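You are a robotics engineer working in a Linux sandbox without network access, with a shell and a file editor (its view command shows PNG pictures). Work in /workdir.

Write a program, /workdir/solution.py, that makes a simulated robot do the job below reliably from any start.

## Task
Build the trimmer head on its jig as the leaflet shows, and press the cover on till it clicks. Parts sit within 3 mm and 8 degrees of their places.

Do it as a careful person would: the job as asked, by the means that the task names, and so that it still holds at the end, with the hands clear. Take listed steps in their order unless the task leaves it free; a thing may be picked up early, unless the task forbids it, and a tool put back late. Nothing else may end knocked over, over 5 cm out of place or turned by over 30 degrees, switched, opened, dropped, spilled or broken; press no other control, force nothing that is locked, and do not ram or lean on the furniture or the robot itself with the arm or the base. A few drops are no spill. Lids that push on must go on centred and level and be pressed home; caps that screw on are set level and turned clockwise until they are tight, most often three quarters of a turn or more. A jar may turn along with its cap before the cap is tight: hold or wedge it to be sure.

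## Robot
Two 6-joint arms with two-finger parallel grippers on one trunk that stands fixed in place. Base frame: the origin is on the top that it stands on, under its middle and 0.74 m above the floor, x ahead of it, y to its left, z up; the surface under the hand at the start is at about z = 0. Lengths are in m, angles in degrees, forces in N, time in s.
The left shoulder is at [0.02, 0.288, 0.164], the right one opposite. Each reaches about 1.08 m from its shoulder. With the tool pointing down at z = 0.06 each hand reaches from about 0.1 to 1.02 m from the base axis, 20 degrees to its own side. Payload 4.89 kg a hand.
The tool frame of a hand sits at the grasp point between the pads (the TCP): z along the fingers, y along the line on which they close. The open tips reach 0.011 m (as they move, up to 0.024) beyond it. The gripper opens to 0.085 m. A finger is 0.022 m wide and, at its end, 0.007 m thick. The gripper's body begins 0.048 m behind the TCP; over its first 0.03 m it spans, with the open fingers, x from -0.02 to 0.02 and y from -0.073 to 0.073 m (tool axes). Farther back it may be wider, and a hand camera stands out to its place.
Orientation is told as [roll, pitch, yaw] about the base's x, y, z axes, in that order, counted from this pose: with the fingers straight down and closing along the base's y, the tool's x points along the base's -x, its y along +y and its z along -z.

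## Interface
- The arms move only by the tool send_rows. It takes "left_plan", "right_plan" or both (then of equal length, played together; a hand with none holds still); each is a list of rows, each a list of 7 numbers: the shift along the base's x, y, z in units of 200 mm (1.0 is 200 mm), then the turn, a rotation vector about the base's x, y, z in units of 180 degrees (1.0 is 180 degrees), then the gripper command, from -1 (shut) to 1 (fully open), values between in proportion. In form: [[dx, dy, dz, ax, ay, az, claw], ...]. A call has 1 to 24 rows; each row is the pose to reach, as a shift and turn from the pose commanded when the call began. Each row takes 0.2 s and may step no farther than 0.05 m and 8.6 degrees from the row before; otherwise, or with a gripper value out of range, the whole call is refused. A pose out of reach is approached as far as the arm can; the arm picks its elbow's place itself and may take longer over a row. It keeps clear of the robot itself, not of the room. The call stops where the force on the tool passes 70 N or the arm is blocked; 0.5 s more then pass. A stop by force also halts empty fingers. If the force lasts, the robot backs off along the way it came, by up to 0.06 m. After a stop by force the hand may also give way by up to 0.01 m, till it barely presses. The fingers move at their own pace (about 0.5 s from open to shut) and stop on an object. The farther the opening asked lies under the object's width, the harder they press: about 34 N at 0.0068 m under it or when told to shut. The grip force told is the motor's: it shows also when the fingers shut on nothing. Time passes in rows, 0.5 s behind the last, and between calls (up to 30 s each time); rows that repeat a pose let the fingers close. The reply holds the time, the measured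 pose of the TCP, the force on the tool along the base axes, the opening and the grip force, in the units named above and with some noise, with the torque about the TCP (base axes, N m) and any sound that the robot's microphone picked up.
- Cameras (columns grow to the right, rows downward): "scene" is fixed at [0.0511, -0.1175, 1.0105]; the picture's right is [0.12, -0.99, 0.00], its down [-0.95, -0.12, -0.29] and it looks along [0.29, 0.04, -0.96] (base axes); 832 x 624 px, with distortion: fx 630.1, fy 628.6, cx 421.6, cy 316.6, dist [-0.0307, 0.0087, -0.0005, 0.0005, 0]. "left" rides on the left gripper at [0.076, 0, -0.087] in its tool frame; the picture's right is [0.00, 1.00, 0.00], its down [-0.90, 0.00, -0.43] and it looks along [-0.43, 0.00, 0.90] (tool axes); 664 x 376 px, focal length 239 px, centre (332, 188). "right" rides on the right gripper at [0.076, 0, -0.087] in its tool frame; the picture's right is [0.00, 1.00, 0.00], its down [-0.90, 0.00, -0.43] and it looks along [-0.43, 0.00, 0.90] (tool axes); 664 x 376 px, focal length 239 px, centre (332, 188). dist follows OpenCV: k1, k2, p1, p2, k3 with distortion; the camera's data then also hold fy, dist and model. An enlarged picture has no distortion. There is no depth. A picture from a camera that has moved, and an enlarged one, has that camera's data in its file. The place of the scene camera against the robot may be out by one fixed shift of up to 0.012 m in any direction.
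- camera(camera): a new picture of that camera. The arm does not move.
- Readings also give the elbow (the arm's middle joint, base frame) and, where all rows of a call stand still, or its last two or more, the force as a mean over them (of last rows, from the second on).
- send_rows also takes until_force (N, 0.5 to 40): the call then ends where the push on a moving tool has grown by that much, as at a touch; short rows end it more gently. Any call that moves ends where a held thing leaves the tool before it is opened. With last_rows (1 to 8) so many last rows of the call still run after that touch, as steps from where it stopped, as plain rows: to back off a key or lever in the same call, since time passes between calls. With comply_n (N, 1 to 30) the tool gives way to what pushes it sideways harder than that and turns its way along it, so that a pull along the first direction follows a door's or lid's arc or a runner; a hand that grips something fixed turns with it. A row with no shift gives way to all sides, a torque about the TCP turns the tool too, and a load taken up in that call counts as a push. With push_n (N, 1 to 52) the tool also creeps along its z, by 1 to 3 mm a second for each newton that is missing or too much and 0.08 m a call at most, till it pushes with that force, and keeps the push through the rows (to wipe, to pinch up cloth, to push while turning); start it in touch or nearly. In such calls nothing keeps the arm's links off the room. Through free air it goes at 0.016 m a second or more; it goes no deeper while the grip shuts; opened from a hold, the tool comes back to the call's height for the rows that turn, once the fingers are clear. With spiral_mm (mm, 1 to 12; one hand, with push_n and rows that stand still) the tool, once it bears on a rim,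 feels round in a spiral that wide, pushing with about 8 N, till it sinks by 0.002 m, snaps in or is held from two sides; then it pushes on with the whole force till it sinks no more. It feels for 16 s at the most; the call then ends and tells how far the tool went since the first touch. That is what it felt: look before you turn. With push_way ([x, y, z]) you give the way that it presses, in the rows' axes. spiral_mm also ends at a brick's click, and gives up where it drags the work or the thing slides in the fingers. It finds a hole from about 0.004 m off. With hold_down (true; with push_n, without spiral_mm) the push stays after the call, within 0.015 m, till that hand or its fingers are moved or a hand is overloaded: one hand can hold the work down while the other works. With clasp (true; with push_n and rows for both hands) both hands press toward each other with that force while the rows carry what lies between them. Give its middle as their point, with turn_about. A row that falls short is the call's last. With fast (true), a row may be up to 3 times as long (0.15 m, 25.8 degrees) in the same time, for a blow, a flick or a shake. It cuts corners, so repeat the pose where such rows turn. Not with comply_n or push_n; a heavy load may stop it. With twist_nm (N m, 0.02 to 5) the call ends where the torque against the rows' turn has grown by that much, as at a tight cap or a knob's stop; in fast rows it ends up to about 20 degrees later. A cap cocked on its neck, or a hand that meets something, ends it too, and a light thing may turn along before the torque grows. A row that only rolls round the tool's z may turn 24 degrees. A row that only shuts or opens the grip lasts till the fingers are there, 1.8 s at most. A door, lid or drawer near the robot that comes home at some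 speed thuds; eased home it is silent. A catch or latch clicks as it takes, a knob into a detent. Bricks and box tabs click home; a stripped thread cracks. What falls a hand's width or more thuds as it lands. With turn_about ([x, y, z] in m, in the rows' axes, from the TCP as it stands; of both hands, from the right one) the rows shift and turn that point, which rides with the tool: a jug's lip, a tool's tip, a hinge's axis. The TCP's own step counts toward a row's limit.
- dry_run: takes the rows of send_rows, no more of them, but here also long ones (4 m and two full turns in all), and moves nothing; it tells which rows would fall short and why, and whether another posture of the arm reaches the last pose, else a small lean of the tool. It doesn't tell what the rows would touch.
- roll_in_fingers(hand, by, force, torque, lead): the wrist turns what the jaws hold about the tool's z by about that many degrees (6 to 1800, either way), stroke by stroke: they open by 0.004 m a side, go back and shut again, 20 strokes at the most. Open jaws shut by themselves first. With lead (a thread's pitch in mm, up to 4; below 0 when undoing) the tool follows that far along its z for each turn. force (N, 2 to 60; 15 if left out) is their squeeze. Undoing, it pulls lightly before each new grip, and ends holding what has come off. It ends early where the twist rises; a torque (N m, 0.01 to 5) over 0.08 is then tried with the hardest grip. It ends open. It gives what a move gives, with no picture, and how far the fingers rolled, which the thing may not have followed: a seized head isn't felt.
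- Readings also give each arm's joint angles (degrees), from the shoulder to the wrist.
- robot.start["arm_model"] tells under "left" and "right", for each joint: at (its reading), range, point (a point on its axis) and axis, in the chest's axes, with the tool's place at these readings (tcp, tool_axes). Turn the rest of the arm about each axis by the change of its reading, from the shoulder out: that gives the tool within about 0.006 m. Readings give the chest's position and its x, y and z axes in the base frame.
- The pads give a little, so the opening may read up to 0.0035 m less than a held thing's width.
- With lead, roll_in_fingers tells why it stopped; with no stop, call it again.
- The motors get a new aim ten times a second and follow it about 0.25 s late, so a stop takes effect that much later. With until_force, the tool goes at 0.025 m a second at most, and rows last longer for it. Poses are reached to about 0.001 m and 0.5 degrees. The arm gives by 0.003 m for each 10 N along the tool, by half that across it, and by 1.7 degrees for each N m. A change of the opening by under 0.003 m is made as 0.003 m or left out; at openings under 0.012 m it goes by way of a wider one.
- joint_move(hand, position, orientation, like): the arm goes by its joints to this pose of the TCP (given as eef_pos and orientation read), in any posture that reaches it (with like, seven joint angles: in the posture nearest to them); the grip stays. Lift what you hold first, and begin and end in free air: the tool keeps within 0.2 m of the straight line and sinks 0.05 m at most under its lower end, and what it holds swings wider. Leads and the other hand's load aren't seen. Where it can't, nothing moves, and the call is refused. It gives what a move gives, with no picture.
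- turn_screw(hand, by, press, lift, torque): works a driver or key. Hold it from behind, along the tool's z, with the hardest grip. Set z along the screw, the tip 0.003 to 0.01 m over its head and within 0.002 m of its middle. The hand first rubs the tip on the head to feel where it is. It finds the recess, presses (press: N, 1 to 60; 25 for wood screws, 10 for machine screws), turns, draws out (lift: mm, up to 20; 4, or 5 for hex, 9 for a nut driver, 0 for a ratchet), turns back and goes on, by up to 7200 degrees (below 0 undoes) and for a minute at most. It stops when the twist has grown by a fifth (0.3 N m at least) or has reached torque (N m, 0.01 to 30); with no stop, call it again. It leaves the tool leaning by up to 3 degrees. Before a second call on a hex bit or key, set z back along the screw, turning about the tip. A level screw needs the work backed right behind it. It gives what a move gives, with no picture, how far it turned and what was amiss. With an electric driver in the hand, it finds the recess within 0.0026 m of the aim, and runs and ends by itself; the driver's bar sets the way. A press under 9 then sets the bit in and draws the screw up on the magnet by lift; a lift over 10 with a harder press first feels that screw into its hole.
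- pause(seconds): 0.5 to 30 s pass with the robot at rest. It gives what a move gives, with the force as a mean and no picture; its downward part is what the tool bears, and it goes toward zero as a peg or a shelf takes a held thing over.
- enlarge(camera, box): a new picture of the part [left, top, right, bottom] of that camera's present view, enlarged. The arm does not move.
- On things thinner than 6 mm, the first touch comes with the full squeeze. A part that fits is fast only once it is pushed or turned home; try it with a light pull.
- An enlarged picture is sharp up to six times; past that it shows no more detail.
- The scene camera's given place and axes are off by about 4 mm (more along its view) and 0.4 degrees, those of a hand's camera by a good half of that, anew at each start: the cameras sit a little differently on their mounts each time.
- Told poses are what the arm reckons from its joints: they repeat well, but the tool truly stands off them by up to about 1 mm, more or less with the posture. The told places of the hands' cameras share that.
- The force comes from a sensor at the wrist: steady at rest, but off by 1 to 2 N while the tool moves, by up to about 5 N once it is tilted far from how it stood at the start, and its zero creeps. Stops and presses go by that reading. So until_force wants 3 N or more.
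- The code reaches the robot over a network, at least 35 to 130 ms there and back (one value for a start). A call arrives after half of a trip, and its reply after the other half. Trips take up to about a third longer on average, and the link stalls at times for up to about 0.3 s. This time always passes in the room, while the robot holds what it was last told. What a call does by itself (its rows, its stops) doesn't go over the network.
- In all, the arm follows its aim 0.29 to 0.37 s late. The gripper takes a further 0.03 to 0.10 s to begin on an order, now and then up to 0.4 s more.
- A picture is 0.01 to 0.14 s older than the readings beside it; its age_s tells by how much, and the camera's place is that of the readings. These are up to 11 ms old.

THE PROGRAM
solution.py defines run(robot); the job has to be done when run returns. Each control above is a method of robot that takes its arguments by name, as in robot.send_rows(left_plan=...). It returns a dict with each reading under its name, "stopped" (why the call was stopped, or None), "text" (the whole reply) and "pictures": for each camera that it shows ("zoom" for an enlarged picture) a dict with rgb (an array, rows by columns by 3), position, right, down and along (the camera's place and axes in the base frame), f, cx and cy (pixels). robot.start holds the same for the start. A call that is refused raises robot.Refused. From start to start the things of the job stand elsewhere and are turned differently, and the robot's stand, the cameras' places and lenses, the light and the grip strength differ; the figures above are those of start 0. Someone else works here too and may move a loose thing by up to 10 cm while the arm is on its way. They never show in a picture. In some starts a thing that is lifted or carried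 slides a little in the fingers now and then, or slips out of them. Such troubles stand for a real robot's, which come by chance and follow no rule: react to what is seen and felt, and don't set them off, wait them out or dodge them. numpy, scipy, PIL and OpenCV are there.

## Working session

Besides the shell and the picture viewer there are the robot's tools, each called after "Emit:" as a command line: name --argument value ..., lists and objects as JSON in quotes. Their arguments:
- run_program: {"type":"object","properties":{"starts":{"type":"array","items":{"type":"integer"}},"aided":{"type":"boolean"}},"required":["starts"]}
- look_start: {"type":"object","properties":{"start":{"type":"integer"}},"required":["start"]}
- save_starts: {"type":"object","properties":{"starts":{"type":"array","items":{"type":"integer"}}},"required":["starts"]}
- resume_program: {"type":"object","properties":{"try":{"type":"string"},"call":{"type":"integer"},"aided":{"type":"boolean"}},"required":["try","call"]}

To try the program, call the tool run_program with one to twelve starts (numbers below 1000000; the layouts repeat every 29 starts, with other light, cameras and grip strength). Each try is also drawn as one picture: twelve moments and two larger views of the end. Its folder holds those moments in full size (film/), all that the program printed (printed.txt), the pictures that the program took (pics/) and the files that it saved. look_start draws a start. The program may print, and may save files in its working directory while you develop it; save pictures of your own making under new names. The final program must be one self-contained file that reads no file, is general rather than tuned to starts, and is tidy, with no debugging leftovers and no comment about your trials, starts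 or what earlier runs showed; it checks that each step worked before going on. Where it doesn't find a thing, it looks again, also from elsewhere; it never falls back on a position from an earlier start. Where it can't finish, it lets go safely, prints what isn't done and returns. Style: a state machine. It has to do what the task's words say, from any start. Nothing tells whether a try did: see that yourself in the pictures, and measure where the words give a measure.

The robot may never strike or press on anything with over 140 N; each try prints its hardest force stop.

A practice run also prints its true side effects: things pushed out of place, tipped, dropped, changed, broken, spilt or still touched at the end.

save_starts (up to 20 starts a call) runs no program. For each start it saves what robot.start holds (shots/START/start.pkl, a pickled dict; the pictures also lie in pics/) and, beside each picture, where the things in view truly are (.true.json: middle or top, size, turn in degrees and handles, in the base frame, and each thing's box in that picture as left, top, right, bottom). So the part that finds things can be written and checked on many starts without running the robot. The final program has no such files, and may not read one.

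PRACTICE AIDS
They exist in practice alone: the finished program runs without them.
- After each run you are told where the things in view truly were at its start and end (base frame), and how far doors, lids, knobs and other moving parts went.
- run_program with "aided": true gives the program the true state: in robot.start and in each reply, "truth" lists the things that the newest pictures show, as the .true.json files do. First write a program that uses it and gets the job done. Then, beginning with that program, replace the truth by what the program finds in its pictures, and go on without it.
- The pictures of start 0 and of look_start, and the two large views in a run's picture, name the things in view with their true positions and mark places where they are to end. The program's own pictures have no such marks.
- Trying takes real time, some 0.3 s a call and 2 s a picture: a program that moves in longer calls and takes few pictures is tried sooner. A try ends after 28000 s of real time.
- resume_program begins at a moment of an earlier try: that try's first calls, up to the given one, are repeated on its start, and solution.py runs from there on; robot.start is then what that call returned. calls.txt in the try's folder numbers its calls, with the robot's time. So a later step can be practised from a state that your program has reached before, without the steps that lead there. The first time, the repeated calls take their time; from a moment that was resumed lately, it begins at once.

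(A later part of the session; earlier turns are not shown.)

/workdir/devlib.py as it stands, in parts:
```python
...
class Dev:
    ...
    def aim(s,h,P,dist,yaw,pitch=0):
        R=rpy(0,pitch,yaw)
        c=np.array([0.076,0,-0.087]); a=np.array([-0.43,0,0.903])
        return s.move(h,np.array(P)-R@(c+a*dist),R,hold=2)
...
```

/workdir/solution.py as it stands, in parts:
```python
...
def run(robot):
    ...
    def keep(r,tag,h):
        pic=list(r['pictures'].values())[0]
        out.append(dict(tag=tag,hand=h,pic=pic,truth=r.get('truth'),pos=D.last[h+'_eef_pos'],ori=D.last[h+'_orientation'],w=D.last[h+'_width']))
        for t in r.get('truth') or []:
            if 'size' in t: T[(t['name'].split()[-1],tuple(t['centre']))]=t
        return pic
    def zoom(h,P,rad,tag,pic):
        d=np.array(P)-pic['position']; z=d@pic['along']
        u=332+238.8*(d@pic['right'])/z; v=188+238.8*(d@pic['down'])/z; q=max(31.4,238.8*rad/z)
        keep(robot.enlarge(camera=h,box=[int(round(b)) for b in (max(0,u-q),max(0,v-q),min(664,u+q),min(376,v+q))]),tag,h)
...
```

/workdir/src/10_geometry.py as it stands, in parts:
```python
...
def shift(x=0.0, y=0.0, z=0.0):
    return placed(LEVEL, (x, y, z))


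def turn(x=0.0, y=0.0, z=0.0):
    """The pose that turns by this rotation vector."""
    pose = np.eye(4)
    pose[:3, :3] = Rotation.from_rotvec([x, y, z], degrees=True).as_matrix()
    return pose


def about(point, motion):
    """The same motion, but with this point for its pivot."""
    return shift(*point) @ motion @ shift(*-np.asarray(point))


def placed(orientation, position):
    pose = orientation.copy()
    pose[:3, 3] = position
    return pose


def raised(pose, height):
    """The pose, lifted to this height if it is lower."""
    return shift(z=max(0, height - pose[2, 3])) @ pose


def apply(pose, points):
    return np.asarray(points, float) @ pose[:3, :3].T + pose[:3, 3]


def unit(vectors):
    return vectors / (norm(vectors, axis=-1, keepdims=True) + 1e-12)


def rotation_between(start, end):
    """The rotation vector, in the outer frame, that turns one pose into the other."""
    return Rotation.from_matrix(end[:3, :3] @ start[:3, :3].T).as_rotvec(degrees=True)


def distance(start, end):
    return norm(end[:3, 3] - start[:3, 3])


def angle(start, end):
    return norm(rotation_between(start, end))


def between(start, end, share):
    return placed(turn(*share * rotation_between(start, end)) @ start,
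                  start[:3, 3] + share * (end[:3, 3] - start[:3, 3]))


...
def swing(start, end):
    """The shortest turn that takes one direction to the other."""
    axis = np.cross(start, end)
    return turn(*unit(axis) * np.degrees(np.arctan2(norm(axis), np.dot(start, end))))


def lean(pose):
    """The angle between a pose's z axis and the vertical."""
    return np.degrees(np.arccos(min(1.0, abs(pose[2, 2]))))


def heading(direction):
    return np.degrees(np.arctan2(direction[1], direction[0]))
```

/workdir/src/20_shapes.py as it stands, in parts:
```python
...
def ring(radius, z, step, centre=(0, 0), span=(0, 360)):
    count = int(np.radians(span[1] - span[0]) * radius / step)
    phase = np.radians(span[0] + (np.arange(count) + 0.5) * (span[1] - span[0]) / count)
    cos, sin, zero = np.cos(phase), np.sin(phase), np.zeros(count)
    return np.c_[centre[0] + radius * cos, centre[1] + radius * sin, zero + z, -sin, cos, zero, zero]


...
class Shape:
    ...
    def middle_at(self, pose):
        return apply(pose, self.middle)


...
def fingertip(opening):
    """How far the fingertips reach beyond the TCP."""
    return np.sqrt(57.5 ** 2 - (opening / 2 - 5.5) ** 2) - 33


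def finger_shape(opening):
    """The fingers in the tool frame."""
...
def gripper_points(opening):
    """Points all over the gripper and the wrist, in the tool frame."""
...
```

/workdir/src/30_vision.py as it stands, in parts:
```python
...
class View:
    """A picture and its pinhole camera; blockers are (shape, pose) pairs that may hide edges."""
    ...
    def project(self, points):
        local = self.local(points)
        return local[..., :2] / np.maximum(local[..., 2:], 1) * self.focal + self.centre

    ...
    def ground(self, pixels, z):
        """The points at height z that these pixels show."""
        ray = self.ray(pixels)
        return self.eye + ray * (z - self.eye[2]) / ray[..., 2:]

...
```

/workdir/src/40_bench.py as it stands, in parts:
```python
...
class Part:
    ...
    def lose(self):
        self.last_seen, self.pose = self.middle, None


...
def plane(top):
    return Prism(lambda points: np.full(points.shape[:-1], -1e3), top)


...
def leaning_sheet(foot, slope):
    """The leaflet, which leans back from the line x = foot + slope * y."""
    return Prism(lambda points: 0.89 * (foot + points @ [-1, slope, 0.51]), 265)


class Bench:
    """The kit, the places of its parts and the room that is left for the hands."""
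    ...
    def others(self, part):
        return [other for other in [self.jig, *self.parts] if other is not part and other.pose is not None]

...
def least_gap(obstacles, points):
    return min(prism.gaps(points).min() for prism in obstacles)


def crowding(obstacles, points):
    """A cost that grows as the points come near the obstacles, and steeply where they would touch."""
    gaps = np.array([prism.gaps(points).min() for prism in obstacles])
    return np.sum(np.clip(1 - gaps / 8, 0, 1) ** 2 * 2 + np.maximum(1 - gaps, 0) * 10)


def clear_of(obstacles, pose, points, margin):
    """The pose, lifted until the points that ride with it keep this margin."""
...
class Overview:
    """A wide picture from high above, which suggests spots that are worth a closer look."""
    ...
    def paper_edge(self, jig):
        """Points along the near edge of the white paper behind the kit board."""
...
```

```bash
cd /workdir && cat > src/50_arm.py <<'EOF'
# ---------------------------------------------------------------- arm

OPEN, SHUT = 85.0, 0.0
TOUCH = 6


class Setback(Exception):
    """A step has not worked."""


@dataclass
class Load:
    part: Part
    pose: np.ndarray    # in the tool frame
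    width: float


def camera_pose(picture):
    axes = np.column_stack([picture["right"], picture["down"], picture["along"]])
    return placed(turn(*Rotation.from_matrix(axes).as_rotvec(degrees=True)), 1000 * np.array(picture["position"]))


class Arm:
    """One arm with its gripper and its camera."""

    def __init__(self, robot, side):
        self.robot, self.side = robot, side
        self.sign = 1 if side == "left" else -1
        self.load = None
        self.opening = OPEN
        self.read(robot.start)
        self.aim = self.pose                # the pose last commanded
        self.lens = robot.camera(camera=side)["pictures"][side]
        self.told_mount = self.mount = inv(self.pose) @ camera_pose(self.lens)
        self.calibrated = False

    def read(self, reply):
        roll, pitch, yaw = reply[f"{self.side}_orientation"]
        position = 1000 * np.array(reply[f"{self.side}_eef_pos"])
        self.pose = placed(turn(z=yaw) @ turn(y=pitch) @ turn(x=roll) @ DOWN, position)
        self.width = 1000 * reply[f"{self.side}_width"]
        self.force = np.array(reply[f"{self.side}_contact_force"])

    def plan(self, poses):
        claw = float(np.clip(2 * self.opening / OPEN - 1, -1, 1))
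        rows = [np.r_[(pose - self.aim)[:3, 3] / 200, rotation_between(self.aim, pose) / 180, claw] for pose in poses]
        return {f"{self.side}_plan": [row.tolist() for row in rows]}

    def send(self, poses, **options):
        reply = self.robot.send_rows(**self.plan(poses), **options)
        self.read(reply)
        self.aim = self.pose if reply["stopped"] else poses[-1]
        if self.load:
            part = self.load.part
            part.pose = self.pose @ self.load.pose
            if self.width < self.load.width - min(6, 0.4 * self.load.width):
                self.load = None
                part.lose()
                raise Setback(f"the {part.name} slipped out of the fingers")
        return reply

    def follow(self, poses, **options):
        """Plays the poses; tells whether nothing stopped the arm."""
        return not any(self.send(poses[at:at + 22], **options)["stopped"] for at in range(0, len(poses), 22))

    def move(self, goal, settle=0):
        """Moves straight through free air."""
        for _ in range(2):
            if not self.follow(way(self.aim, goal, 30 if self.load else 45) + [goal] * settle):
                raise Setback(f"the {self.side} arm was stopped")
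            if distance(self.pose, goal) < 2 and angle(self.pose, goal) < 1.5:
                self.aim = between(goal, self.pose, 0.3)
                return
            self.aim = self.pose
        raise Setback(f"the {self.side} arm fell short")

    def feel(self, goal):
        """Moves slowly and stops at a touch; tells whether it got there untouched."""
        return self.follow(way(self.aim, goal, 4), until_force=TOUCH)

    def set_fingers(self, opening):
        if opening != self.opening:
            self.opening = opening
            self.send([self.aim] * 2)

    def reaches(self, poses):
        return "fall short" not in self.robot.dry_run(**self.plan(poses))["text"]

    def hull(self):
        """Points on the gripper and on what it holds, in the tool frame."""
        points = gripper_points(np.clip(self.width, SHUT, OPEN))
        return np.vstack([points, apply(self.load.pose, self.load.part.shape.edges[:, :3])]) if self.load else points

    def picture(self, box, blockers=()):
        picture = self.robot.enlarge(camera=self.side, box=[int(edge) for edge in box])["pictures"]["zoom"]
        self.pose = camera_pose(picture) @ inv(self.told_mount)
        return View(picture["rgb"], self.pose @ self.mount, picture["f"], np.array([picture["cx"], picture["cy"]]) - 0.5,
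                    [(finger_shape(self.width), self.pose), *blockers])

    def look(self, point, radius, blockers=()):
        """An enlarged picture of what lies within the radius of this point."""
        local = apply(inv(self.pose @ self.mount), point)
        size, scale = np.array(self.lens["rgb"].shape[1::-1]), self.lens["f"] / max(local[2], 30)
        half = np.clip(radius * scale, size[1] / 12, size[1] / 2)
        middle = np.clip(local[:2] * scale + [self.lens["cx"], self.lens["cy"]], half, size - half)
        return self.picture([*middle - half, *middle + half], blockers)

    def look_wide(self):
        """The part of the picture that the fingers leave free."""
        height, width = self.lens["rgb"].shape[:2]
        return self.picture([0.205 * width, 0, 0.795 * width, 0.59 * height])

    def calibrate(self):
        """Finds where the camera truly sits from where it sees its own fingers."""
        view = replace(self.look(apply(self.pose, [0, 0, -8]), 38), blockers=[])
        guesses = [self.pose @ shift(z=z) for z in (-5, -2.5, 0, 2.5, 5)]
        fit = locate(view, finger_shape(self.width), guesses, 9, (3, 3, 3, 0.25, 0.25, 0.25), self.pose, level=False)
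        self.calibrated = fit.score > 0.7
        if self.calibrated:
            self.mount = inv(fit.pose) @ view.camera


EOF
cat > src/60_grips.py <<'EOF'
# ---------------------------------------------------------------- grips

@dataclass
class Grip:
    tool: np.ndarray
    width: float
    opening: float
    cost: float
    purpose: str        # "fit", "stand up" or "move"


def awkwardness(tool):
    """A cost for turning the hand away from its rest."""
    return (abs(heading(np.cross(tool[:3, 1], UP))) / 90) ** 2


def upright_grips(part):
    """Grips from above, along the part's axis."""
    kind, frame = part.kind, part.frame
    if lean(frame) < 2.5:
        frame = placed(swing(frame[:3, 2], UP) @ frame, part.middle)
    spins = range(0, 360, 15) if kind.round else (90, 270)
    for spin, (rank, depth) in product(spins, enumerate(kind.depths)):
        tool = frame @ turn(z=spin) @ shift(z=depth + fingertip(kind.width) - part.shape.height / 2) @ DOWN
        yield tool, kind.width, rank, "fit"


def lying_grips(part):
    """Grips across a part that has fallen over: from aslant to stand it up, or from above to move it."""
    across = unit(np.cross(UP, part.pose[:3, 2]))
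    width = part.kind.width
    if not part.kind.round:
        axis = np.argmax(np.abs(across @ part.pose[:3, :2]))
        across, width = part.pose[:3, axis], (width, 20)[axis]
    floor = part.points[:, 2].min()
    for spin, (slant, rank) in product((90, -90), ((55, 0), (-35, 0.5), (0, 6))):
        orientation = turn(z=heading(across) + spin) @ turn(y=slant) @ DOWN
        tool = placed(orientation, part.middle) @ shift(z=(1.5 if slant else 5) - fingertip(width))
        lowest = apply(tool, gripper_points(width))[:, 2].min()
        yield shift(z=max(0, floor + 1.5 - lowest)) @ tool, width, rank, "stand up" if slant else "move"


def grips(part, obstacles):
    """The ways to take the part, the best first."""
    found, hulls = [], {}
    for tool, width, rank, purpose in (upright_grips if lean(part.pose) < 45 else lying_grips)(part):
        for tightness, spare in enumerate((20, 13, 8)):
            opening = width + spare
            if opening not in hulls:
                hulls[opening] = np.vstack([gripper_points(width), gripper_points(opening)])
            cost = crowding(obstacles, apply(tool, hulls[opening])) + awkwardness(tool) + rank + 0.6 * tightness
            found.append(Grip(tool, width, opening, cost, purpose))
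    return sorted(found, key=lambda grip: grip.cost)


def parking_poses(arm, bench, stand_up):
    """Tool poses that set the held part down on a free, flat spot, the best first."""
    part, held = arm.load.part, arm.load.pose
    obstacles, gripper = bench.obstacles(part), gripper_points(arm.width + 12)
    if stand_up or lean(part.pose) < 45:
        axis = min((held[:3, 2], -held[:3, 2]), key=lambda direction: direction[2])
        orientation = swing(DOWN[:3, :3] @ axis, UP) @ DOWN
    else:
        axis = DOWN[:3, :3] @ held[:3, 2]
        orientation = swing(axis, unit(axis * [1, 1, 0])) @ DOWN
    found = []
    for x, y in product(range(200, 440, 30), range(-30, 360, 30)):
        spot = np.array([x, arm.sign * y, 0])
        rim = spot + ring(part.shape.reach + 22, 0, 6)[:, :3]
        floors = bench.floors(part, spot, part.shape.reach + 22)
        if len(floors) > 1 or floors[0] > 12 or least_gap(obstacles, rim + (floors[0] + 3) * UP) < 2:
            continue
        for spin in (0, 40, -40, 80, -80):
            tool = turn(z=spin) @ orientation
            lowest = apply(tool @ held, part.shape.edges[:, :3])[:, 2].min()
            tool = shift(*(spot - part.shape.middle_at(tool @ held)) * [1, 1, 0] + (floors[0] - lowest) * UP) @ tool
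            cost = crowding(obstacles, apply(tool, gripper)) + awkwardness(tool) + norm(spot - part.middle) / 150
            found.append((cost + 2 * max(0, (330 - x) / 100) * stand_up, tool))
    return [tool for _, tool in sorted(found, key=lambda pair: pair[0])]


EOF
cat > src/70_builder.py <<'EOF'
# ---------------------------------------------------------------- state machine

VIEWPOINTS = [(335, 190, 520), (230, 260, 430), (440, 230, 480), (330, 400, 450)]   # of the left camera
PARKING = (380, 400, 330)                                                           # of the left TCP
TRAVEL_FLOOR = 50       # no loose part stands taller
MOST_SETBACKS = 8       # for one part
MOST_PRESS = 60


class State(Enum):
    RISE = auto()
    SEARCH = auto()
    INSPECT = auto()
    GRASP = auto()
    SET_DOWN = auto()
    INSERT = auto()
    PRESS = auto()
    RELEASE = auto()
    CHECK = auto()
    RECOVER = auto()
    FINISH = auto()
    END = auto()


class Builder:
    """Each state is a method that returns the next state, or raises a Setback."""

    def __init__(self, robot):
        self.robot = robot
        self.arms = [Arm(robot, "left"), Arm(robot, "right")]
        self.arm = self.arms[0]
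        self.bench = Bench()
        self.setbacks = dict.fromkeys([*self.bench.parts, None], 0)
        self.stand_up = False

    @property
    def part(self):
        """The part whose turn it is."""
        return next((part for part in self.bench.parts if not part.seated), None)

    def run(self):
        state = State.RISE
        while state is not State.END:
            try:
                state = getattr(self, state.name.lower())()
            except (Setback, self.robot.Refused) as setback:
                print(f"{state.name.lower()}: {setback}")
                self.setbacks[self.part] += 1
                state = State.RECOVER if self.setbacks[self.part] < MOST_SETBACKS else State.FINISH

    # ------------------------------------------------------------ moving and seeing

    def obstacles(self, arm):
        return self.bench.obstacles(arm.load.part if arm.load else None)

    def route(self, arm, goal):
        """Up, across at the lowest height that is clear, and down to the goal."""
        obstacles, hull = self.obstacles(arm) + [plane(TRAVEL_FLOOR)], arm.hull()
        height = 0
        for pose in [arm.aim, *way(arm.aim, goal, 10, 5)]:
            clear = clear_of(obstacles, raised(pose, height), hull, 10)
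            if clear[2, 3] > pose[2, 3]:
                height = max(height, clear[2, 3])
        return [raised(arm.aim, height), raised(goal, height), goal]

    def travel(self, arm, goal):
        for corner in self.route(arm, goal)[:2]:
            if distance(corner, arm.aim) > 1 and distance(corner, goal) > 1 or angle(corner, arm.aim) > 10:
                arm.move(corner)
        arm.move(goal, settle=2)

    def park(self, arm):
        goal = placed(DOWN, np.multiply(PARKING, [1, arm.sign, 1]))
        if distance(arm.aim, goal) > 5:
            self.travel(arm, goal)

    def look_down_on(self, point):
        """Brings the empty hand to where its camera has a close view of this point."""
        hull = gripper_points(OPEN)
        self.travel(self.arm, clear_of(self.bench.obstacles(None), placed(DOWN, point + 85 * UP), hull, 14))
        self.arm.set_fingers(OPEN)

    def adopt(self, part, pose):
        """Takes a fitted pose for the part's own; the small parts are the same either way up."""
        if part.kind.colour is None and pose[2, 2] < 0:
            pose = pose @ about(part.shape.middle, turn(x=180))
        if part.kind is JIG and pose[0, 0] < 0:
            pose = pose @ turn(z=180)
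        part.pose = pose

    def identify(self, arm, part, point, span):
        """Looks for the part within the span of a point, however it may lie."""
        shape = part.shape
        view = arm.look(point, shape.reach + span, self.bench.blockers(part, point))
        fits = []
        for floor in [10] if part.kind is JIG else self.bench.floors(part, point, span):
            guesses = [placed(orientation, view.ground(view.project(point), floor + height)) @ shift(*-shape.middle)
                       for height, orientation in part.kind.rests]
            fit = locate(view, shape, guesses, span, part.kind.freedom)
            if all(norm(shape.middle_at(fit.pose) - other.middle) > 12
                   for other in self.bench.others(part) if other.kind is part.kind):
                fits.append(fit)
        best = max(fits, key=lambda fit: fit.score, default=None)
        if best is None or best.score < part.kind.sure:
            return False
        self.adopt(part, best.pose)
        return True

    def track(self, part, pose, freedom, span=6, blockers=()):
        """Fits the part close to a pose that it is thought to have; tells whether it is there."""
        middle = part.shape.middle_at(pose)
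        view = self.arm.look(middle, part.shape.reach + span, [*self.bench.blockers(part, middle), *blockers])
        spins = range(0, 360, 60) if part.kind is SPRING else [0]
        fit = locate(view, part.shape, [pose @ turn(z=spin) for spin in spins], span, freedom)
        if fit.score >= 0.8 * part.kind.sure:
            self.adopt(part, fit.pose)
        return fit.score >= 0.8 * part.kind.sure

    def sight_load(self):
        """Measures how the held part sits in the fingers now."""
        arm, load = self.arm, self.arm.load
        shape = load.part.shape
        view = arm.look(shape.middle_at(arm.pose @ load.pose), shape.reach + 8)
        guesses = [arm.pose @ shift(z=sag) @ load.pose for sag in (0, 3, 6, 10)]
        fit = locate(view, shape, guesses, 6, (1.5, 0.5, 1.5, 1.5, 6, 5), arm.pose, level=False)
        if fit.score >= 0.7 * load.part.kind.sure:
            load.pose, load.part.pose = inv(arm.pose) @ fit.pose, fit.pose
        return fit.score >= 0.7 * load.part.kind.sure

    def seating_pose(self):
        """The tool pose that puts the held part on its seat, with the hand turned least."""
        part, held = self.part, self.arm.load.pose
        seat = part.seat
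        seat = placed(swing(seat[:3, 2], UP) @ seat, seat[:3, 3])
        poses = [seat @ turn(z=spin) @ inv(held) for spin in range(0, 360, 3 if part.kind.round else 180)]
        return min(poses, key=lambda pose: angle(pose, DOWN))

    def let_go(self):
        arm = self.arm
        part, arm.load = arm.load.part, None
        arm.set_fingers(arm.width + 10)
        lowest = apply(arm.aim, arm.hull())[:, 2].min()
        arm.move(shift(z=part.points[:, 2].max() + 12 - lowest) @ arm.aim)

    def scan(self, arms):
        """Finds the missing things that these cameras can see from where they are."""
        bench = self.bench
        overviews = [(arm, Overview(arm.look_wide())) for arm in arms]
        for part in sorted([bench.jig, *bench.parts], key=lambda part: (part.kind.colour is None, part.kind is EYELET)):
            if part.pose is not None or part is not bench.jig and bench.jig.pose is None:
                continue
            count, span = 3 if part.kind.colour else 6, 12 + 0.35 * part.shape.radius
            spots = [(merit, arm, point, span) for arm, overview in overviews
                     for merit, point in overview.spots(part, bench, count)]
            spots.sort(key=lambda spot: -spot[0])
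            if part.last_seen is not None:
                spots += [(0, arm, point, 50) for point in (bench.jig.middle, part.last_seen * [1, 1, 0] + 20 * UP)
                          for arm in arms]
            found = any(self.identify(arm, part, point, span) for _, arm, point, span in spots)
            if found and part is bench.jig:
                edge = np.vstack([overview.paper_edge(part) for _, overview in overviews])
                if len(edge):
                    slope, foot = theilslopes(edge[:, 0], edge[:, 1], method="joint")[:2]
                    bench.leaflet = leaning_sheet(foot, slope)

    # ------------------------------------------------------------ states

    def rise(self):
        """Lifts both hands over the leaflet."""
        for arm in self.arms:
            arm.move(raised(arm.aim, 350))
        return State.SEARCH

    def search(self):
        for x, y, z in VIEWPOINTS:
            arms = []
            for arm in sorted(self.arms, key=lambda arm: arm is not self.arm):
                orientation = turn(y=11) @ DOWN
                goal = placed(orientation, [x, arm.sign * y, z] - apply(orientation, arm.mount[:3, 3]))
                if arm.reaches([goal]):
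                    self.travel(arm, goal)
                    arm.set_fingers(OPEN)
                    arms.append(arm)
                    if not arm.calibrated:
                        arm.calibrate()
            self.scan(arms)
            if self.part.pose is not None:
                return State.INSPECT
        self.setbacks[self.part] += 2
        raise Setback(f"the {self.part.name if self.bench.jig.pose is not None else 'jig'} is nowhere to be seen")

    def inspect(self):
        """Takes a close look at the part with the hand on its side."""
        part = self.part
        near, far = sorted(self.arms, key=lambda arm: -arm.sign * part.middle[1])
        if self.setbacks[part] % 4 == 3 and abs(part.middle[1]) < 150:
            near, far = far, near
        self.arm = near
        self.park(far)
        self.look_down_on(part.middle)
        if not self.identify(near, part, part.middle, 16):
            part.lose()
            raise Setback(f"the {part.name} is not where it was")
        return State.GRASP

    def grasp(self):
        part, arm = self.part, self.arm
        options = grips(part, self.bench.obstacles(part))
        grip = next((grip for grip in options[:24] if arm.reaches(self.route(arm, grip.tool))), None)
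        if grip is None:
            raise Setback(f"the {part.name} is out of reach")
        in_frame, start = inv(part.frame) @ grip.tool, part.middle
        lowest = apply(grip.tool, gripper_points(grip.width))[:, 2].min()
        over = shift(z=part.points[:, 2].max() + 12 - lowest)
        arm.set_fingers(grip.opening)
        self.travel(arm, over @ grip.tool)
        if not self.track(part, part.pose, part.kind.freedom) or norm(part.middle - start) > 5:
            raise Setback(f"the {part.name} has been moved")
        tool = placed(grip.tool, grip.tool[:3, 3] + part.middle - start)
        start = part.middle
        arm.move(over @ tool)
        if not arm.feel(tool) and distance(arm.pose, tool) > 2.5:
            raise Setback(f"the fingers met something on their way down to the {part.name}")
        if not self.track(part, part.pose, part.kind.freedom) or norm(part.middle - start) > 3:
            raise Setback(f"the {part.name} is not between the fingers")
        held = inv(arm.pose) @ part.pose
        arm.set_fingers(SHUT)
        if abs(arm.width - grip.width) > 3:
            arm.set_fingers(grip.opening)
            raise Setback(f"the fingers shut to {arm.width:.0f} mm on the {part.name}")
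        arm.load = Load(part, shift(y=-part.shape.middle_at(held)[1]) @ held, arm.width)
        self.stand_up = grip.purpose == "stand up"
        return State.INSERT if grip.purpose == "fit" else State.SET_DOWN

    def set_down(self):
        """Puts the held part on a free spot, to be taken anew from there."""
        arm = self.arm
        options = parking_poses(arm, self.bench, self.stand_up)
        goal = next((goal for goal in options[:30] if arm.reaches(self.route(arm, goal))), None)
        if goal is None:
            raise Setback("there is no free spot in reach")
        self.travel(arm, shift(z=15) @ goal)
        arm.feel(shift(z=-4) @ goal)
        self.let_go()
        return State.INSPECT

    def insert(self):
        part, arm = self.part, self.arm
        for _ in range(3):
            self.travel(arm, clear_of(self.obstacles(arm), self.seating_pose(), arm.hull(), 12))
            self.sight_load()
            self.track(part.base, part.base.pose, (1, 1, 0.3, 0.3, 0.3, 1), 3)
            goal = self.seating_pose()
            arm.move(raised(goal, arm.aim[2, 3]))
            arm.feel(shift(z=-4) @ goal)
            short = part.pose[2, 3] - part.seat[2, 3]
            if short < (4 if part.kind in (SPRING, COVER) else 2):
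                return State.PRESS if part.kind is COVER else State.RELEASE
            print(f"insert: the {part.name} stopped {short:.1f} mm over its seat")
        self.stand_up = True
        self.setbacks[part] += 1
        return State.SET_DOWN

    def press(self):
        """Pushes the cover down, a little harder each time, till it clicks."""
        arm = self.arm
        start, rest = arm.aim, arm.force[2]
        clicked = False
        while not clicked and arm.force[2] - rest < MOST_PRESS and distance(arm.aim, start) < 35:
            reply = arm.send([shift(z=-1) @ arm.aim, shift(z=-2) @ arm.aim])
            clicked = "snap" in reply["text"] or "click" in reply["text"]
            if reply["stopped"]:
                break
        arm.send(way(arm.aim, placed(start, [*start[:2, 3], arm.pose[2, 3]]), 4))
        if not clicked:
            raise Setback("the cover did not click")
        return State.RELEASE

    def release(self):
        self.let_go()
        return State.CHECK

    def check(self):
        """Makes sure from above that the part sits where it should."""
        part = self.part
        self.look_down_on(part.middle)
        if not self.track(part, part.seat, (10, 10, 1, 5, 5, 10)):
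            raise Setback(f"the {part.name} is not on its seat")
        off = inv(part.seat) @ part.pose
        twist = 0 if part.kind.round else np.degrees(np.arcsin(abs(off[1, 0])))
        if norm(off[:3, 3]) > 2.5 or max(lean(off), twist) > 6:
            raise Setback(f"the {part.name} sits {norm(off[:3, 3]):.1f} mm off its seat")
        part.seated = True
        print(f"the {part.name} is in place")
        if self.part is None:
            return State.FINISH
        return State.SEARCH if self.part.pose is None else State.INSPECT

    def recover(self):
        """Backs off upward and takes the step up again."""
        arm = self.arm
        arm.move(clear_of(self.obstacles(arm) + [plane(TRAVEL_FLOOR)], arm.aim, arm.hull(), 14))
        if arm.load:
            return State.SET_DOWN if self.stand_up or lean(self.part.pose) > 45 else State.INSERT
        return State.SEARCH if self.part.pose is None else State.INSPECT

    def finish(self):
        """Lets go of anything held, clears the hands away and says what is not done."""
        steps = [self.set_down] if self.arm.load else []
        for step in steps + [lambda arm=arm: self.park(arm) for arm in self.arms]:
            try:
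                step()
            except (Setback, self.robot.Refused) as setback:
                print(f"finish: {setback}")
        missing = [part.name for part in self.bench.parts if not part.seated]
        print(f"not done: {', '.join(missing)}" if missing else "the head is built and its cover has clicked")
        return State.END


def run(robot):
    Builder(robot).run()
EOF
cat > tools/dbg.py <<'EOF'


# ---- dev wrapper (never part of the final file)
import pickle as _pk, time as _tm, builtins as _bi, traceback as _tb
_LOG=open('log.txt','w'); _FITS=[]; _CLK=[0]; _TRUTH=[None]
np.set_printoptions(precision=1,suppress=True,linewidth=250)
def _log(*a): _bi.print(f'{_CLK[0]:6.1f}',*a,file=_LOG,flush=True)
def print(*a):
    _log('##',*a)
    if 'in place' not in a[0]: _bi.print(f'{_CLK[0]:.0f}',*a)
def _ps(T): return f"{T[:3,3]} rv{rotation_between(LEVEL,T)}"
def _ts(T): return f"{T[:3,3]} rv{rotation_between(DOWN,T)}"
_NAMES={id(k.shape):n for n,k in dict(jig=JIG,housing=HOUSING,eyelet=EYELET,spring=SPRING,spool=SPOOL,knob=KNOB,cover=COVER).items()}
_locate=locate
def locate(view,shape,guesses,span,freedom,axes=LEVEL,level=True):
    f=_locate(view,shape,guesses,span,freedom,axes,level); n=_NAMES.get(id(shape),'fingers'); who=sys._getframe(1).f_code.co_name
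    _log(f'   fit#{len(_FITS)} {who} {n} {f.score:.2f} mid{shape.middle_at(f.pose)} lean {lean(f.pose):.1f} yaw {heading(f.pose[:3,0]):.1f} d{shape.middle_at(f.pose)-shape.middle_at(guesses[0])}')
    _FITS.append(dict(t=_CLK[0],who=who,name=n,img=cv2.imencode('.png',view.rgb)[1],camera=view.camera,focal=view.focal,centre=view.centre,
        blockers=[(_NAMES.get(id(s),round(2*float(np.abs(s.edges[:,1]).min()),2)),p) for s,p in view.blockers],guesses=np.array(guesses),span=span,freedom=freedom,axes=axes,level=level,pose=f.pose,score=f.score,width=2*float(np.abs(shape.edges[:,1]).min())))
    return f
import sys
_send=Arm.send
def _send2(self,poses,**o):
    rb=self.robot; orig=rb.send_rows; box={}
    class P:
        def __getattr__(s,k): return getattr(rb,k)
        def send_rows(s,**k): r=box['r']=orig(**k); _CLK[0]=r['clock']; return r
    self.robot=P()
    try: return _send(self,poses,**o)
    finally:
        self.robot=rb; r=box.get('r')
        if r: _log(f"   {self.side[0]} n{len(poses)} {o or ''} at {_ts(self.pose)} err{self.pose[:3,3]-poses[-1][:3,3]} w {self.width:.1f} F{self.force}",r['stopped'] or '',[x for x in r['text'].split('\n') if x and not x.startswith(('left','right','chest','clock','stopped','truth'))] or '')
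Arm.send=_send2
_reach=Arm.reaches
def _reach2(self,poses):
    ok=_reach(self,poses)
    if not ok: _log('   unreachable',_ts(poses[-1]),self.robot.dry_run(**self.plan(poses))['text'][:200])
    return ok
Arm.reaches=_reach2
for _s in State:
    if _s is State.END: continue
    def _w(f,n):
        def g(self):
            _log(n,self.part.name if self.part else '',self.arm.side,f'cpu {_tm.process_time():.0f}'); return f(self)
        return g
    setattr(Builder,_s.name.lower(),_w(getattr(Builder,_s.name.lower()),_s.name))
_grips=grips
def grips(p,o):
    g=_grips(p,o); _log('   grips',[(round(x.cost,1),x.purpose,x.opening,_ts(x.tool)) for x in g[:2]]); return g
_run=run
def run(robot):
    try: _run(robot)
    except Exception: _log(_tb.format_exc()); raise
    finally: _pk.dump(_FITS,open('fits.pkl','wb'))
EOF
cat > build.sh <<'EOF'
#!/bin/sh
# build.sh [dev]
cd /workdir && cat src/[0-9]*.py > solution.py && { [ "$1" = dev ] && cat tools/dbg.py >> solution.py; python -m py_compile solution.py; wc -l solution.py; }
EOF
chmod +x build.sh && ./build.sh dev && python -m pyflakes solution.py 2>&1 | head
```

```text
1277 solution.py
python3.13: No module named pyflakes
```

Emit:
run_program --starts '[0,42,44]'

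```text
start 0: the program ran to its end; ended at 331 s after 286 calls; force stops 0; side effects: none; picture: runs/008_start0/film.png
truly, at the start (base frame, m): head housing middle [0.445, 0.158, 0.03], turned -134.0 degrees; line eyelet middle [0.325, 0.238, 0.021], turned -4.0 degrees; line eyelet middle [0.219, 0.075, 0.011], turned -155.0 degrees; feed spring middle [0.24, -0.066, 0.01], turned 6.0 degrees; wound spool middle [0.481, -0.147, 0.028], turned 61.0 degrees; bump knob middle [0.318, -0.285, 0.025], turned -78.0 degrees; head cover middle [0.437, -0.318, 0.023], turned 165.0 degrees; head leaflet middle [0.645, 0.0, 0.133], turned -90.0 degrees; head jig middle [0.375, 0.0, 0.029], turned -90.0 degrees; head kit board middle [0.375, 0.0, 0.009], turned -90.0 degrees
truly, at the end (base frame, m): head housing middle [0.375, -0.001, 0.058], turned -90.0 degrees; line eyelet middle [0.375, -0.044, 0.063], turned -90.0 degrees; wound spool middle [0.375, -0.001, 0.067], turned 61.0 degrees; bump knob middle [0.375, -0.001, 0.088], turned -78.0 degrees; head cover middle [0.375, -0.001, 0.078], turned 163.0 degrees; towel middle [0.338, 0.554, 0.022], its own corners [[0.307, 0.636, 0.003], [0.23, 0.559, 0.008], [0.449, 0.498, 0.003], [0.395, 0.624, 0.021]], 25% lying open
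77 inspect: the second eyelet is not where it was
152 check: the spring sits 2.9 mm off its seat
246 insert: the cover slipped out of the fingers
275 insert: the cover slipped out of the fingers
331 the head is built and its cover has clicked

start 42: the program ran to its end; ended at 2424 s after 2062 calls; force stops 0; side effects: none; picture: runs/008_start42/film.png
truly, at the start (base frame, m): head housing middle [0.419, 0.192, 0.03], turned -107.0 degrees; line eyelet middle [0.308, 0.259, 0.021], turned 125.0 degrees; line eyelet middle [0.278, 0.067, 0.021], turned 112.0 degrees; feed spring middle [0.236, -0.102, 0.01], turned 90.0 degrees; wound spool middle [0.375, -0.151, 0.028], turned -164.0 degrees; bump knob middle [0.351, -0.239, 0.025], turned 95.0 degrees; head cover middle [0.402, -0.355, 0.019], turned 93.0 degrees; head leaflet middle [0.627, 0.045, 0.133], turned -88.0 degrees; head jig middle [0.375, 0.0, 0.029], turned -90.0 degrees; head kit board middle [0.375, 0.0, 0.009], turned -90.0 degrees
truly, at the end (base frame, m): head housing middle [0.375, 0.0, 0.058], turned -90.0 degrees; line eyelet middle [0.375, -0.043, 0.063], turned 91.0 degrees; wound spool middle [0.375, 0.0, 0.067], turned -164.0 degrees; bump knob middle [0.374, 0.0, 0.088], turned 95.0 degrees; head cover middle [0.375, 0.0, 0.078], turned 93.0 degrees; towel middle [0.338, 0.554, 0.022], its own corners [[0.307, 0.636, 0.003], [0.23, 0.559, 0.008], [0.449, 0.498, 0.003], [0.395, 0.624, 0.021]], 25% lying open
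 its seat
1642 insert: the second eyelet stopped 13.5 mm over its seat
1649 insert: the second eyelet stopped 11.5 mm over its seat
1655 insert: the second eyelet stopped 11.3 mm over its seat
1687 insert: the second eyelet stopped 14.0 mm over its seat
1693 insert: the second eyelet stopped 11.9 mm over its seat
1699 insert: the second eyelet stopped 11.7 mm over its seat
1731 insert: the second eyelet stopped 13.6 mm over its seat
1737 insert: the second eyelet stopped 11.2 mm over its seat
1744 insert: the second eyelet stopped 11.4 mm over its seat
1775 insert: the second eyelet stopped 14.1 mm over its seat
1782 insert: the second eyelet stopped 12.1 mm over its seat
1788 insert: the second eyelet stopped 12.2 mm over its seat
1825 insert: the second eyelet stopped 13.6 mm over its seat
1831 insert: the second eyelet stopped 10.5 mm over its seat
1838 insert: the second eyelet stopped 10.6 mm over its seat
1869 insert: the second eyelet stopped 13.6 mm over its seat
1875 insert: the second eyelet stopped 11.4 mm over its seat
1881 insert: the second eyelet stopped 10.6 mm over its seat
1912 insert: the second eyelet stopped 13.1 mm over its seat
1919 insert: the second eyelet stopped 10.5 mm over its seat
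1925 insert: the second eyelet stopped 10.9 mm over its seat
1956 insert: the second eyelet stopped 12.5 mm over its seat
1962 insert: the second eyelet stopped 11.4 mm over its seat
1969 insert: the second eyelet stopped 11.2 mm over its seat
2005 insert: the second eyelet stopped 14.0 mm over its seat
2011 insert: the second eyelet stopped 11.3 mm over its seat
2018 insert: the second eyelet stopped 12.0 mm over its seat
2050 insert: the second eyelet stopped 13.9 mm over its seat
2056 insert: the second eyelet stopped 11.6 mm over its seat
2062 insert: the second eyelet stopped 12.1 mm over its seat
2094 insert: the second eyelet stopped 13.5 mm over its seat
2101 insert: the second eyelet stopped 12.4 mm over its seat
2107 insert: the second eyelet stopped 11.5 mm over its seat
2139 insert: the second eyelet stopped 13.8 mm over its seat
2145 insert: the second eyelet stopped 12.0 mm over its seat
2151 insert: the second eyelet stopped 11.1 mm over its seat
2244 insert: the spring stopped 31.0 mm over its seat
2250 insert: the spring stopped 30.6 mm over its seat
2256 insert: the spring stopped 30.4 mm over its seat
2280 grasp: the spring has been moved
2284 inspect: the spring is not where it was
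2424 the head is built and its cover has clicked

start 44: the program ran to its end; ended at 1566 s after 1506 calls; force stops 0; side effects: none; picture: runs/008_start44/film.png
truly, at the start (base frame, m): head housing middle [0.455, 0.265, 0.03], turned 43.0 degrees; line eyelet middle [0.303, 0.298, 0.021], turned -170.0 degrees; line eyelet middle [0.229, 0.162, 0.01], turned 72.0 degrees; feed spring middle [0.244, 0.064, 0.01], turned 2.0 degrees; wound spool middle [0.425, -0.09, 0.028], turned -90.0 degrees; bump knob middle [0.323, -0.26, 0.025], turned 43.0 degrees; head cover middle [0.458, -0.245, 0.022], turned -141.0 degrees; head leaflet middle [0.645, 0.05, 0.133], turned -90.0 degrees; head jig middle [0.375, 0.05, 0.029], turned -90.0 degrees; head kit board middle [0.375, 0.05, 0.009], turned -90.0 degrees
truly, at the end (base frame, m): head housing middle [0.375, 0.05, 0.058], turned 91.0 degrees; line eyelet middle [0.371, 0.18, 0.021], turned -90.0 degrees; feed spring middle [0.244, 0.064, 0.01], turned 2.0 degrees; wound spool middle [0.425, -0.09, 0.028], turned -90.0 degrees; bump knob middle [0.323, -0.26, 0.025], turned 43.0 degrees; head cover middle [0.459, -0.246, 0.022], turned -141.0 degrees; head jig middle [0.375, 0.05, 0.029], turned -90.0 degrees; head kit board middle [0.375, 0.05, 0.009], turned -90.0 degrees; head leaflet middle [0.645, 0.05, 0.133], turned -90.0 degrees; towel middle [0.338, 0.604, 0.022], its own corners [[0.307, 0.686, 0.003], [0.23, 0.609, 0.008], [0.449, 0.548, 0.003], [0.395, 0.674, 0.021]], 25% lying open
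nsert: the first eyelet stopped 13.5 mm over its seat
1063 insert: the first eyelet stopped 11.6 mm over its seat
1069 insert: the first eyelet stopped 10.1 mm over its seat
1096 insert: the first eyelet stopped 13.8 mm over its seat
1102 insert: the first eyelet stopped 11.7 mm over its seat
1108 insert: the first eyelet stopped 11.1 mm over its seat
1136 insert: the first eyelet stopped 13.9 mm over its seat
1142 insert: the first eyelet stopped 11.3 mm over its seat
1147 insert: the first eyelet stopped 11.2 mm over its seat
1175 insert: the first eyelet stopped 13.8 mm over its seat
1181 insert: the first eyelet stopped 11.6 mm over its seat
1187 insert: the first eyelet stopped 11.1 mm over its seat
1215 insert: the first eyelet stopped 13.5 mm over its seat
1221 insert: the first eyelet stopped 11.9 mm over its seat
1227 insert: the first eyelet stopped 12.0 mm over its seat
1254 insert: the first eyelet stopped 13.7 mm over its seat
1260 insert: the first eyelet stopped 12.0 mm over its seat
1266 insert: the first eyelet stopped 12.1 mm over its seat
1294 insert: the first eyelet stopped 13.4 mm over its seat
1300 insert: the first eyelet stopped 11.7 mm over its seat
1306 insert: the first eyelet stopped 11.8 mm over its seat
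1333 insert: the first eyelet stopped 13.7 mm over its seat
1339 insert: the first eyelet stopped 12.0 mm over its seat
1345 insert: the first eyelet stopped 11.7 mm over its seat
1373 insert: the first eyelet stopped 13.8 mm over its seat
1379 insert: the first eyelet stopped 11.9 mm over its seat
1385 insert: the first eyelet stopped 12.2 mm over its seat
1413 insert: the first eyelet stopped 13.7 mm over its seat
1419 insert: the first eyelet stopped 12.3 mm over its seat
1424 insert: the first eyelet stopped 12.0 mm over its seat
1452 insert: the first eyelet stopped 13.6 mm over its seat
1458 insert: the first eyelet stopped 11.8 mm over its seat
1464 insert: the first eyelet stopped 11.6 mm over its seat
1492 insert: the first eyelet stopped 13.4 mm over its seat
1497 insert: the first eyelet stopped 12.3 mm over its seat
1504 insert: the first eyelet stopped 12.0 mm over its seat
1531 insert: the first eyelet stopped 15.5 mm over its seat
1537 insert: the first eyelet stopped 14.4 mm over its seat
1543 insert: the first eyelet stopped 13.6 mm over its seat
1566 insert: the first eyelet slipped out of the fingers
1566 finish: the left arm was stopped
1566 not done: first eyelet, second eyelet, spring, spool, knob, cover
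```

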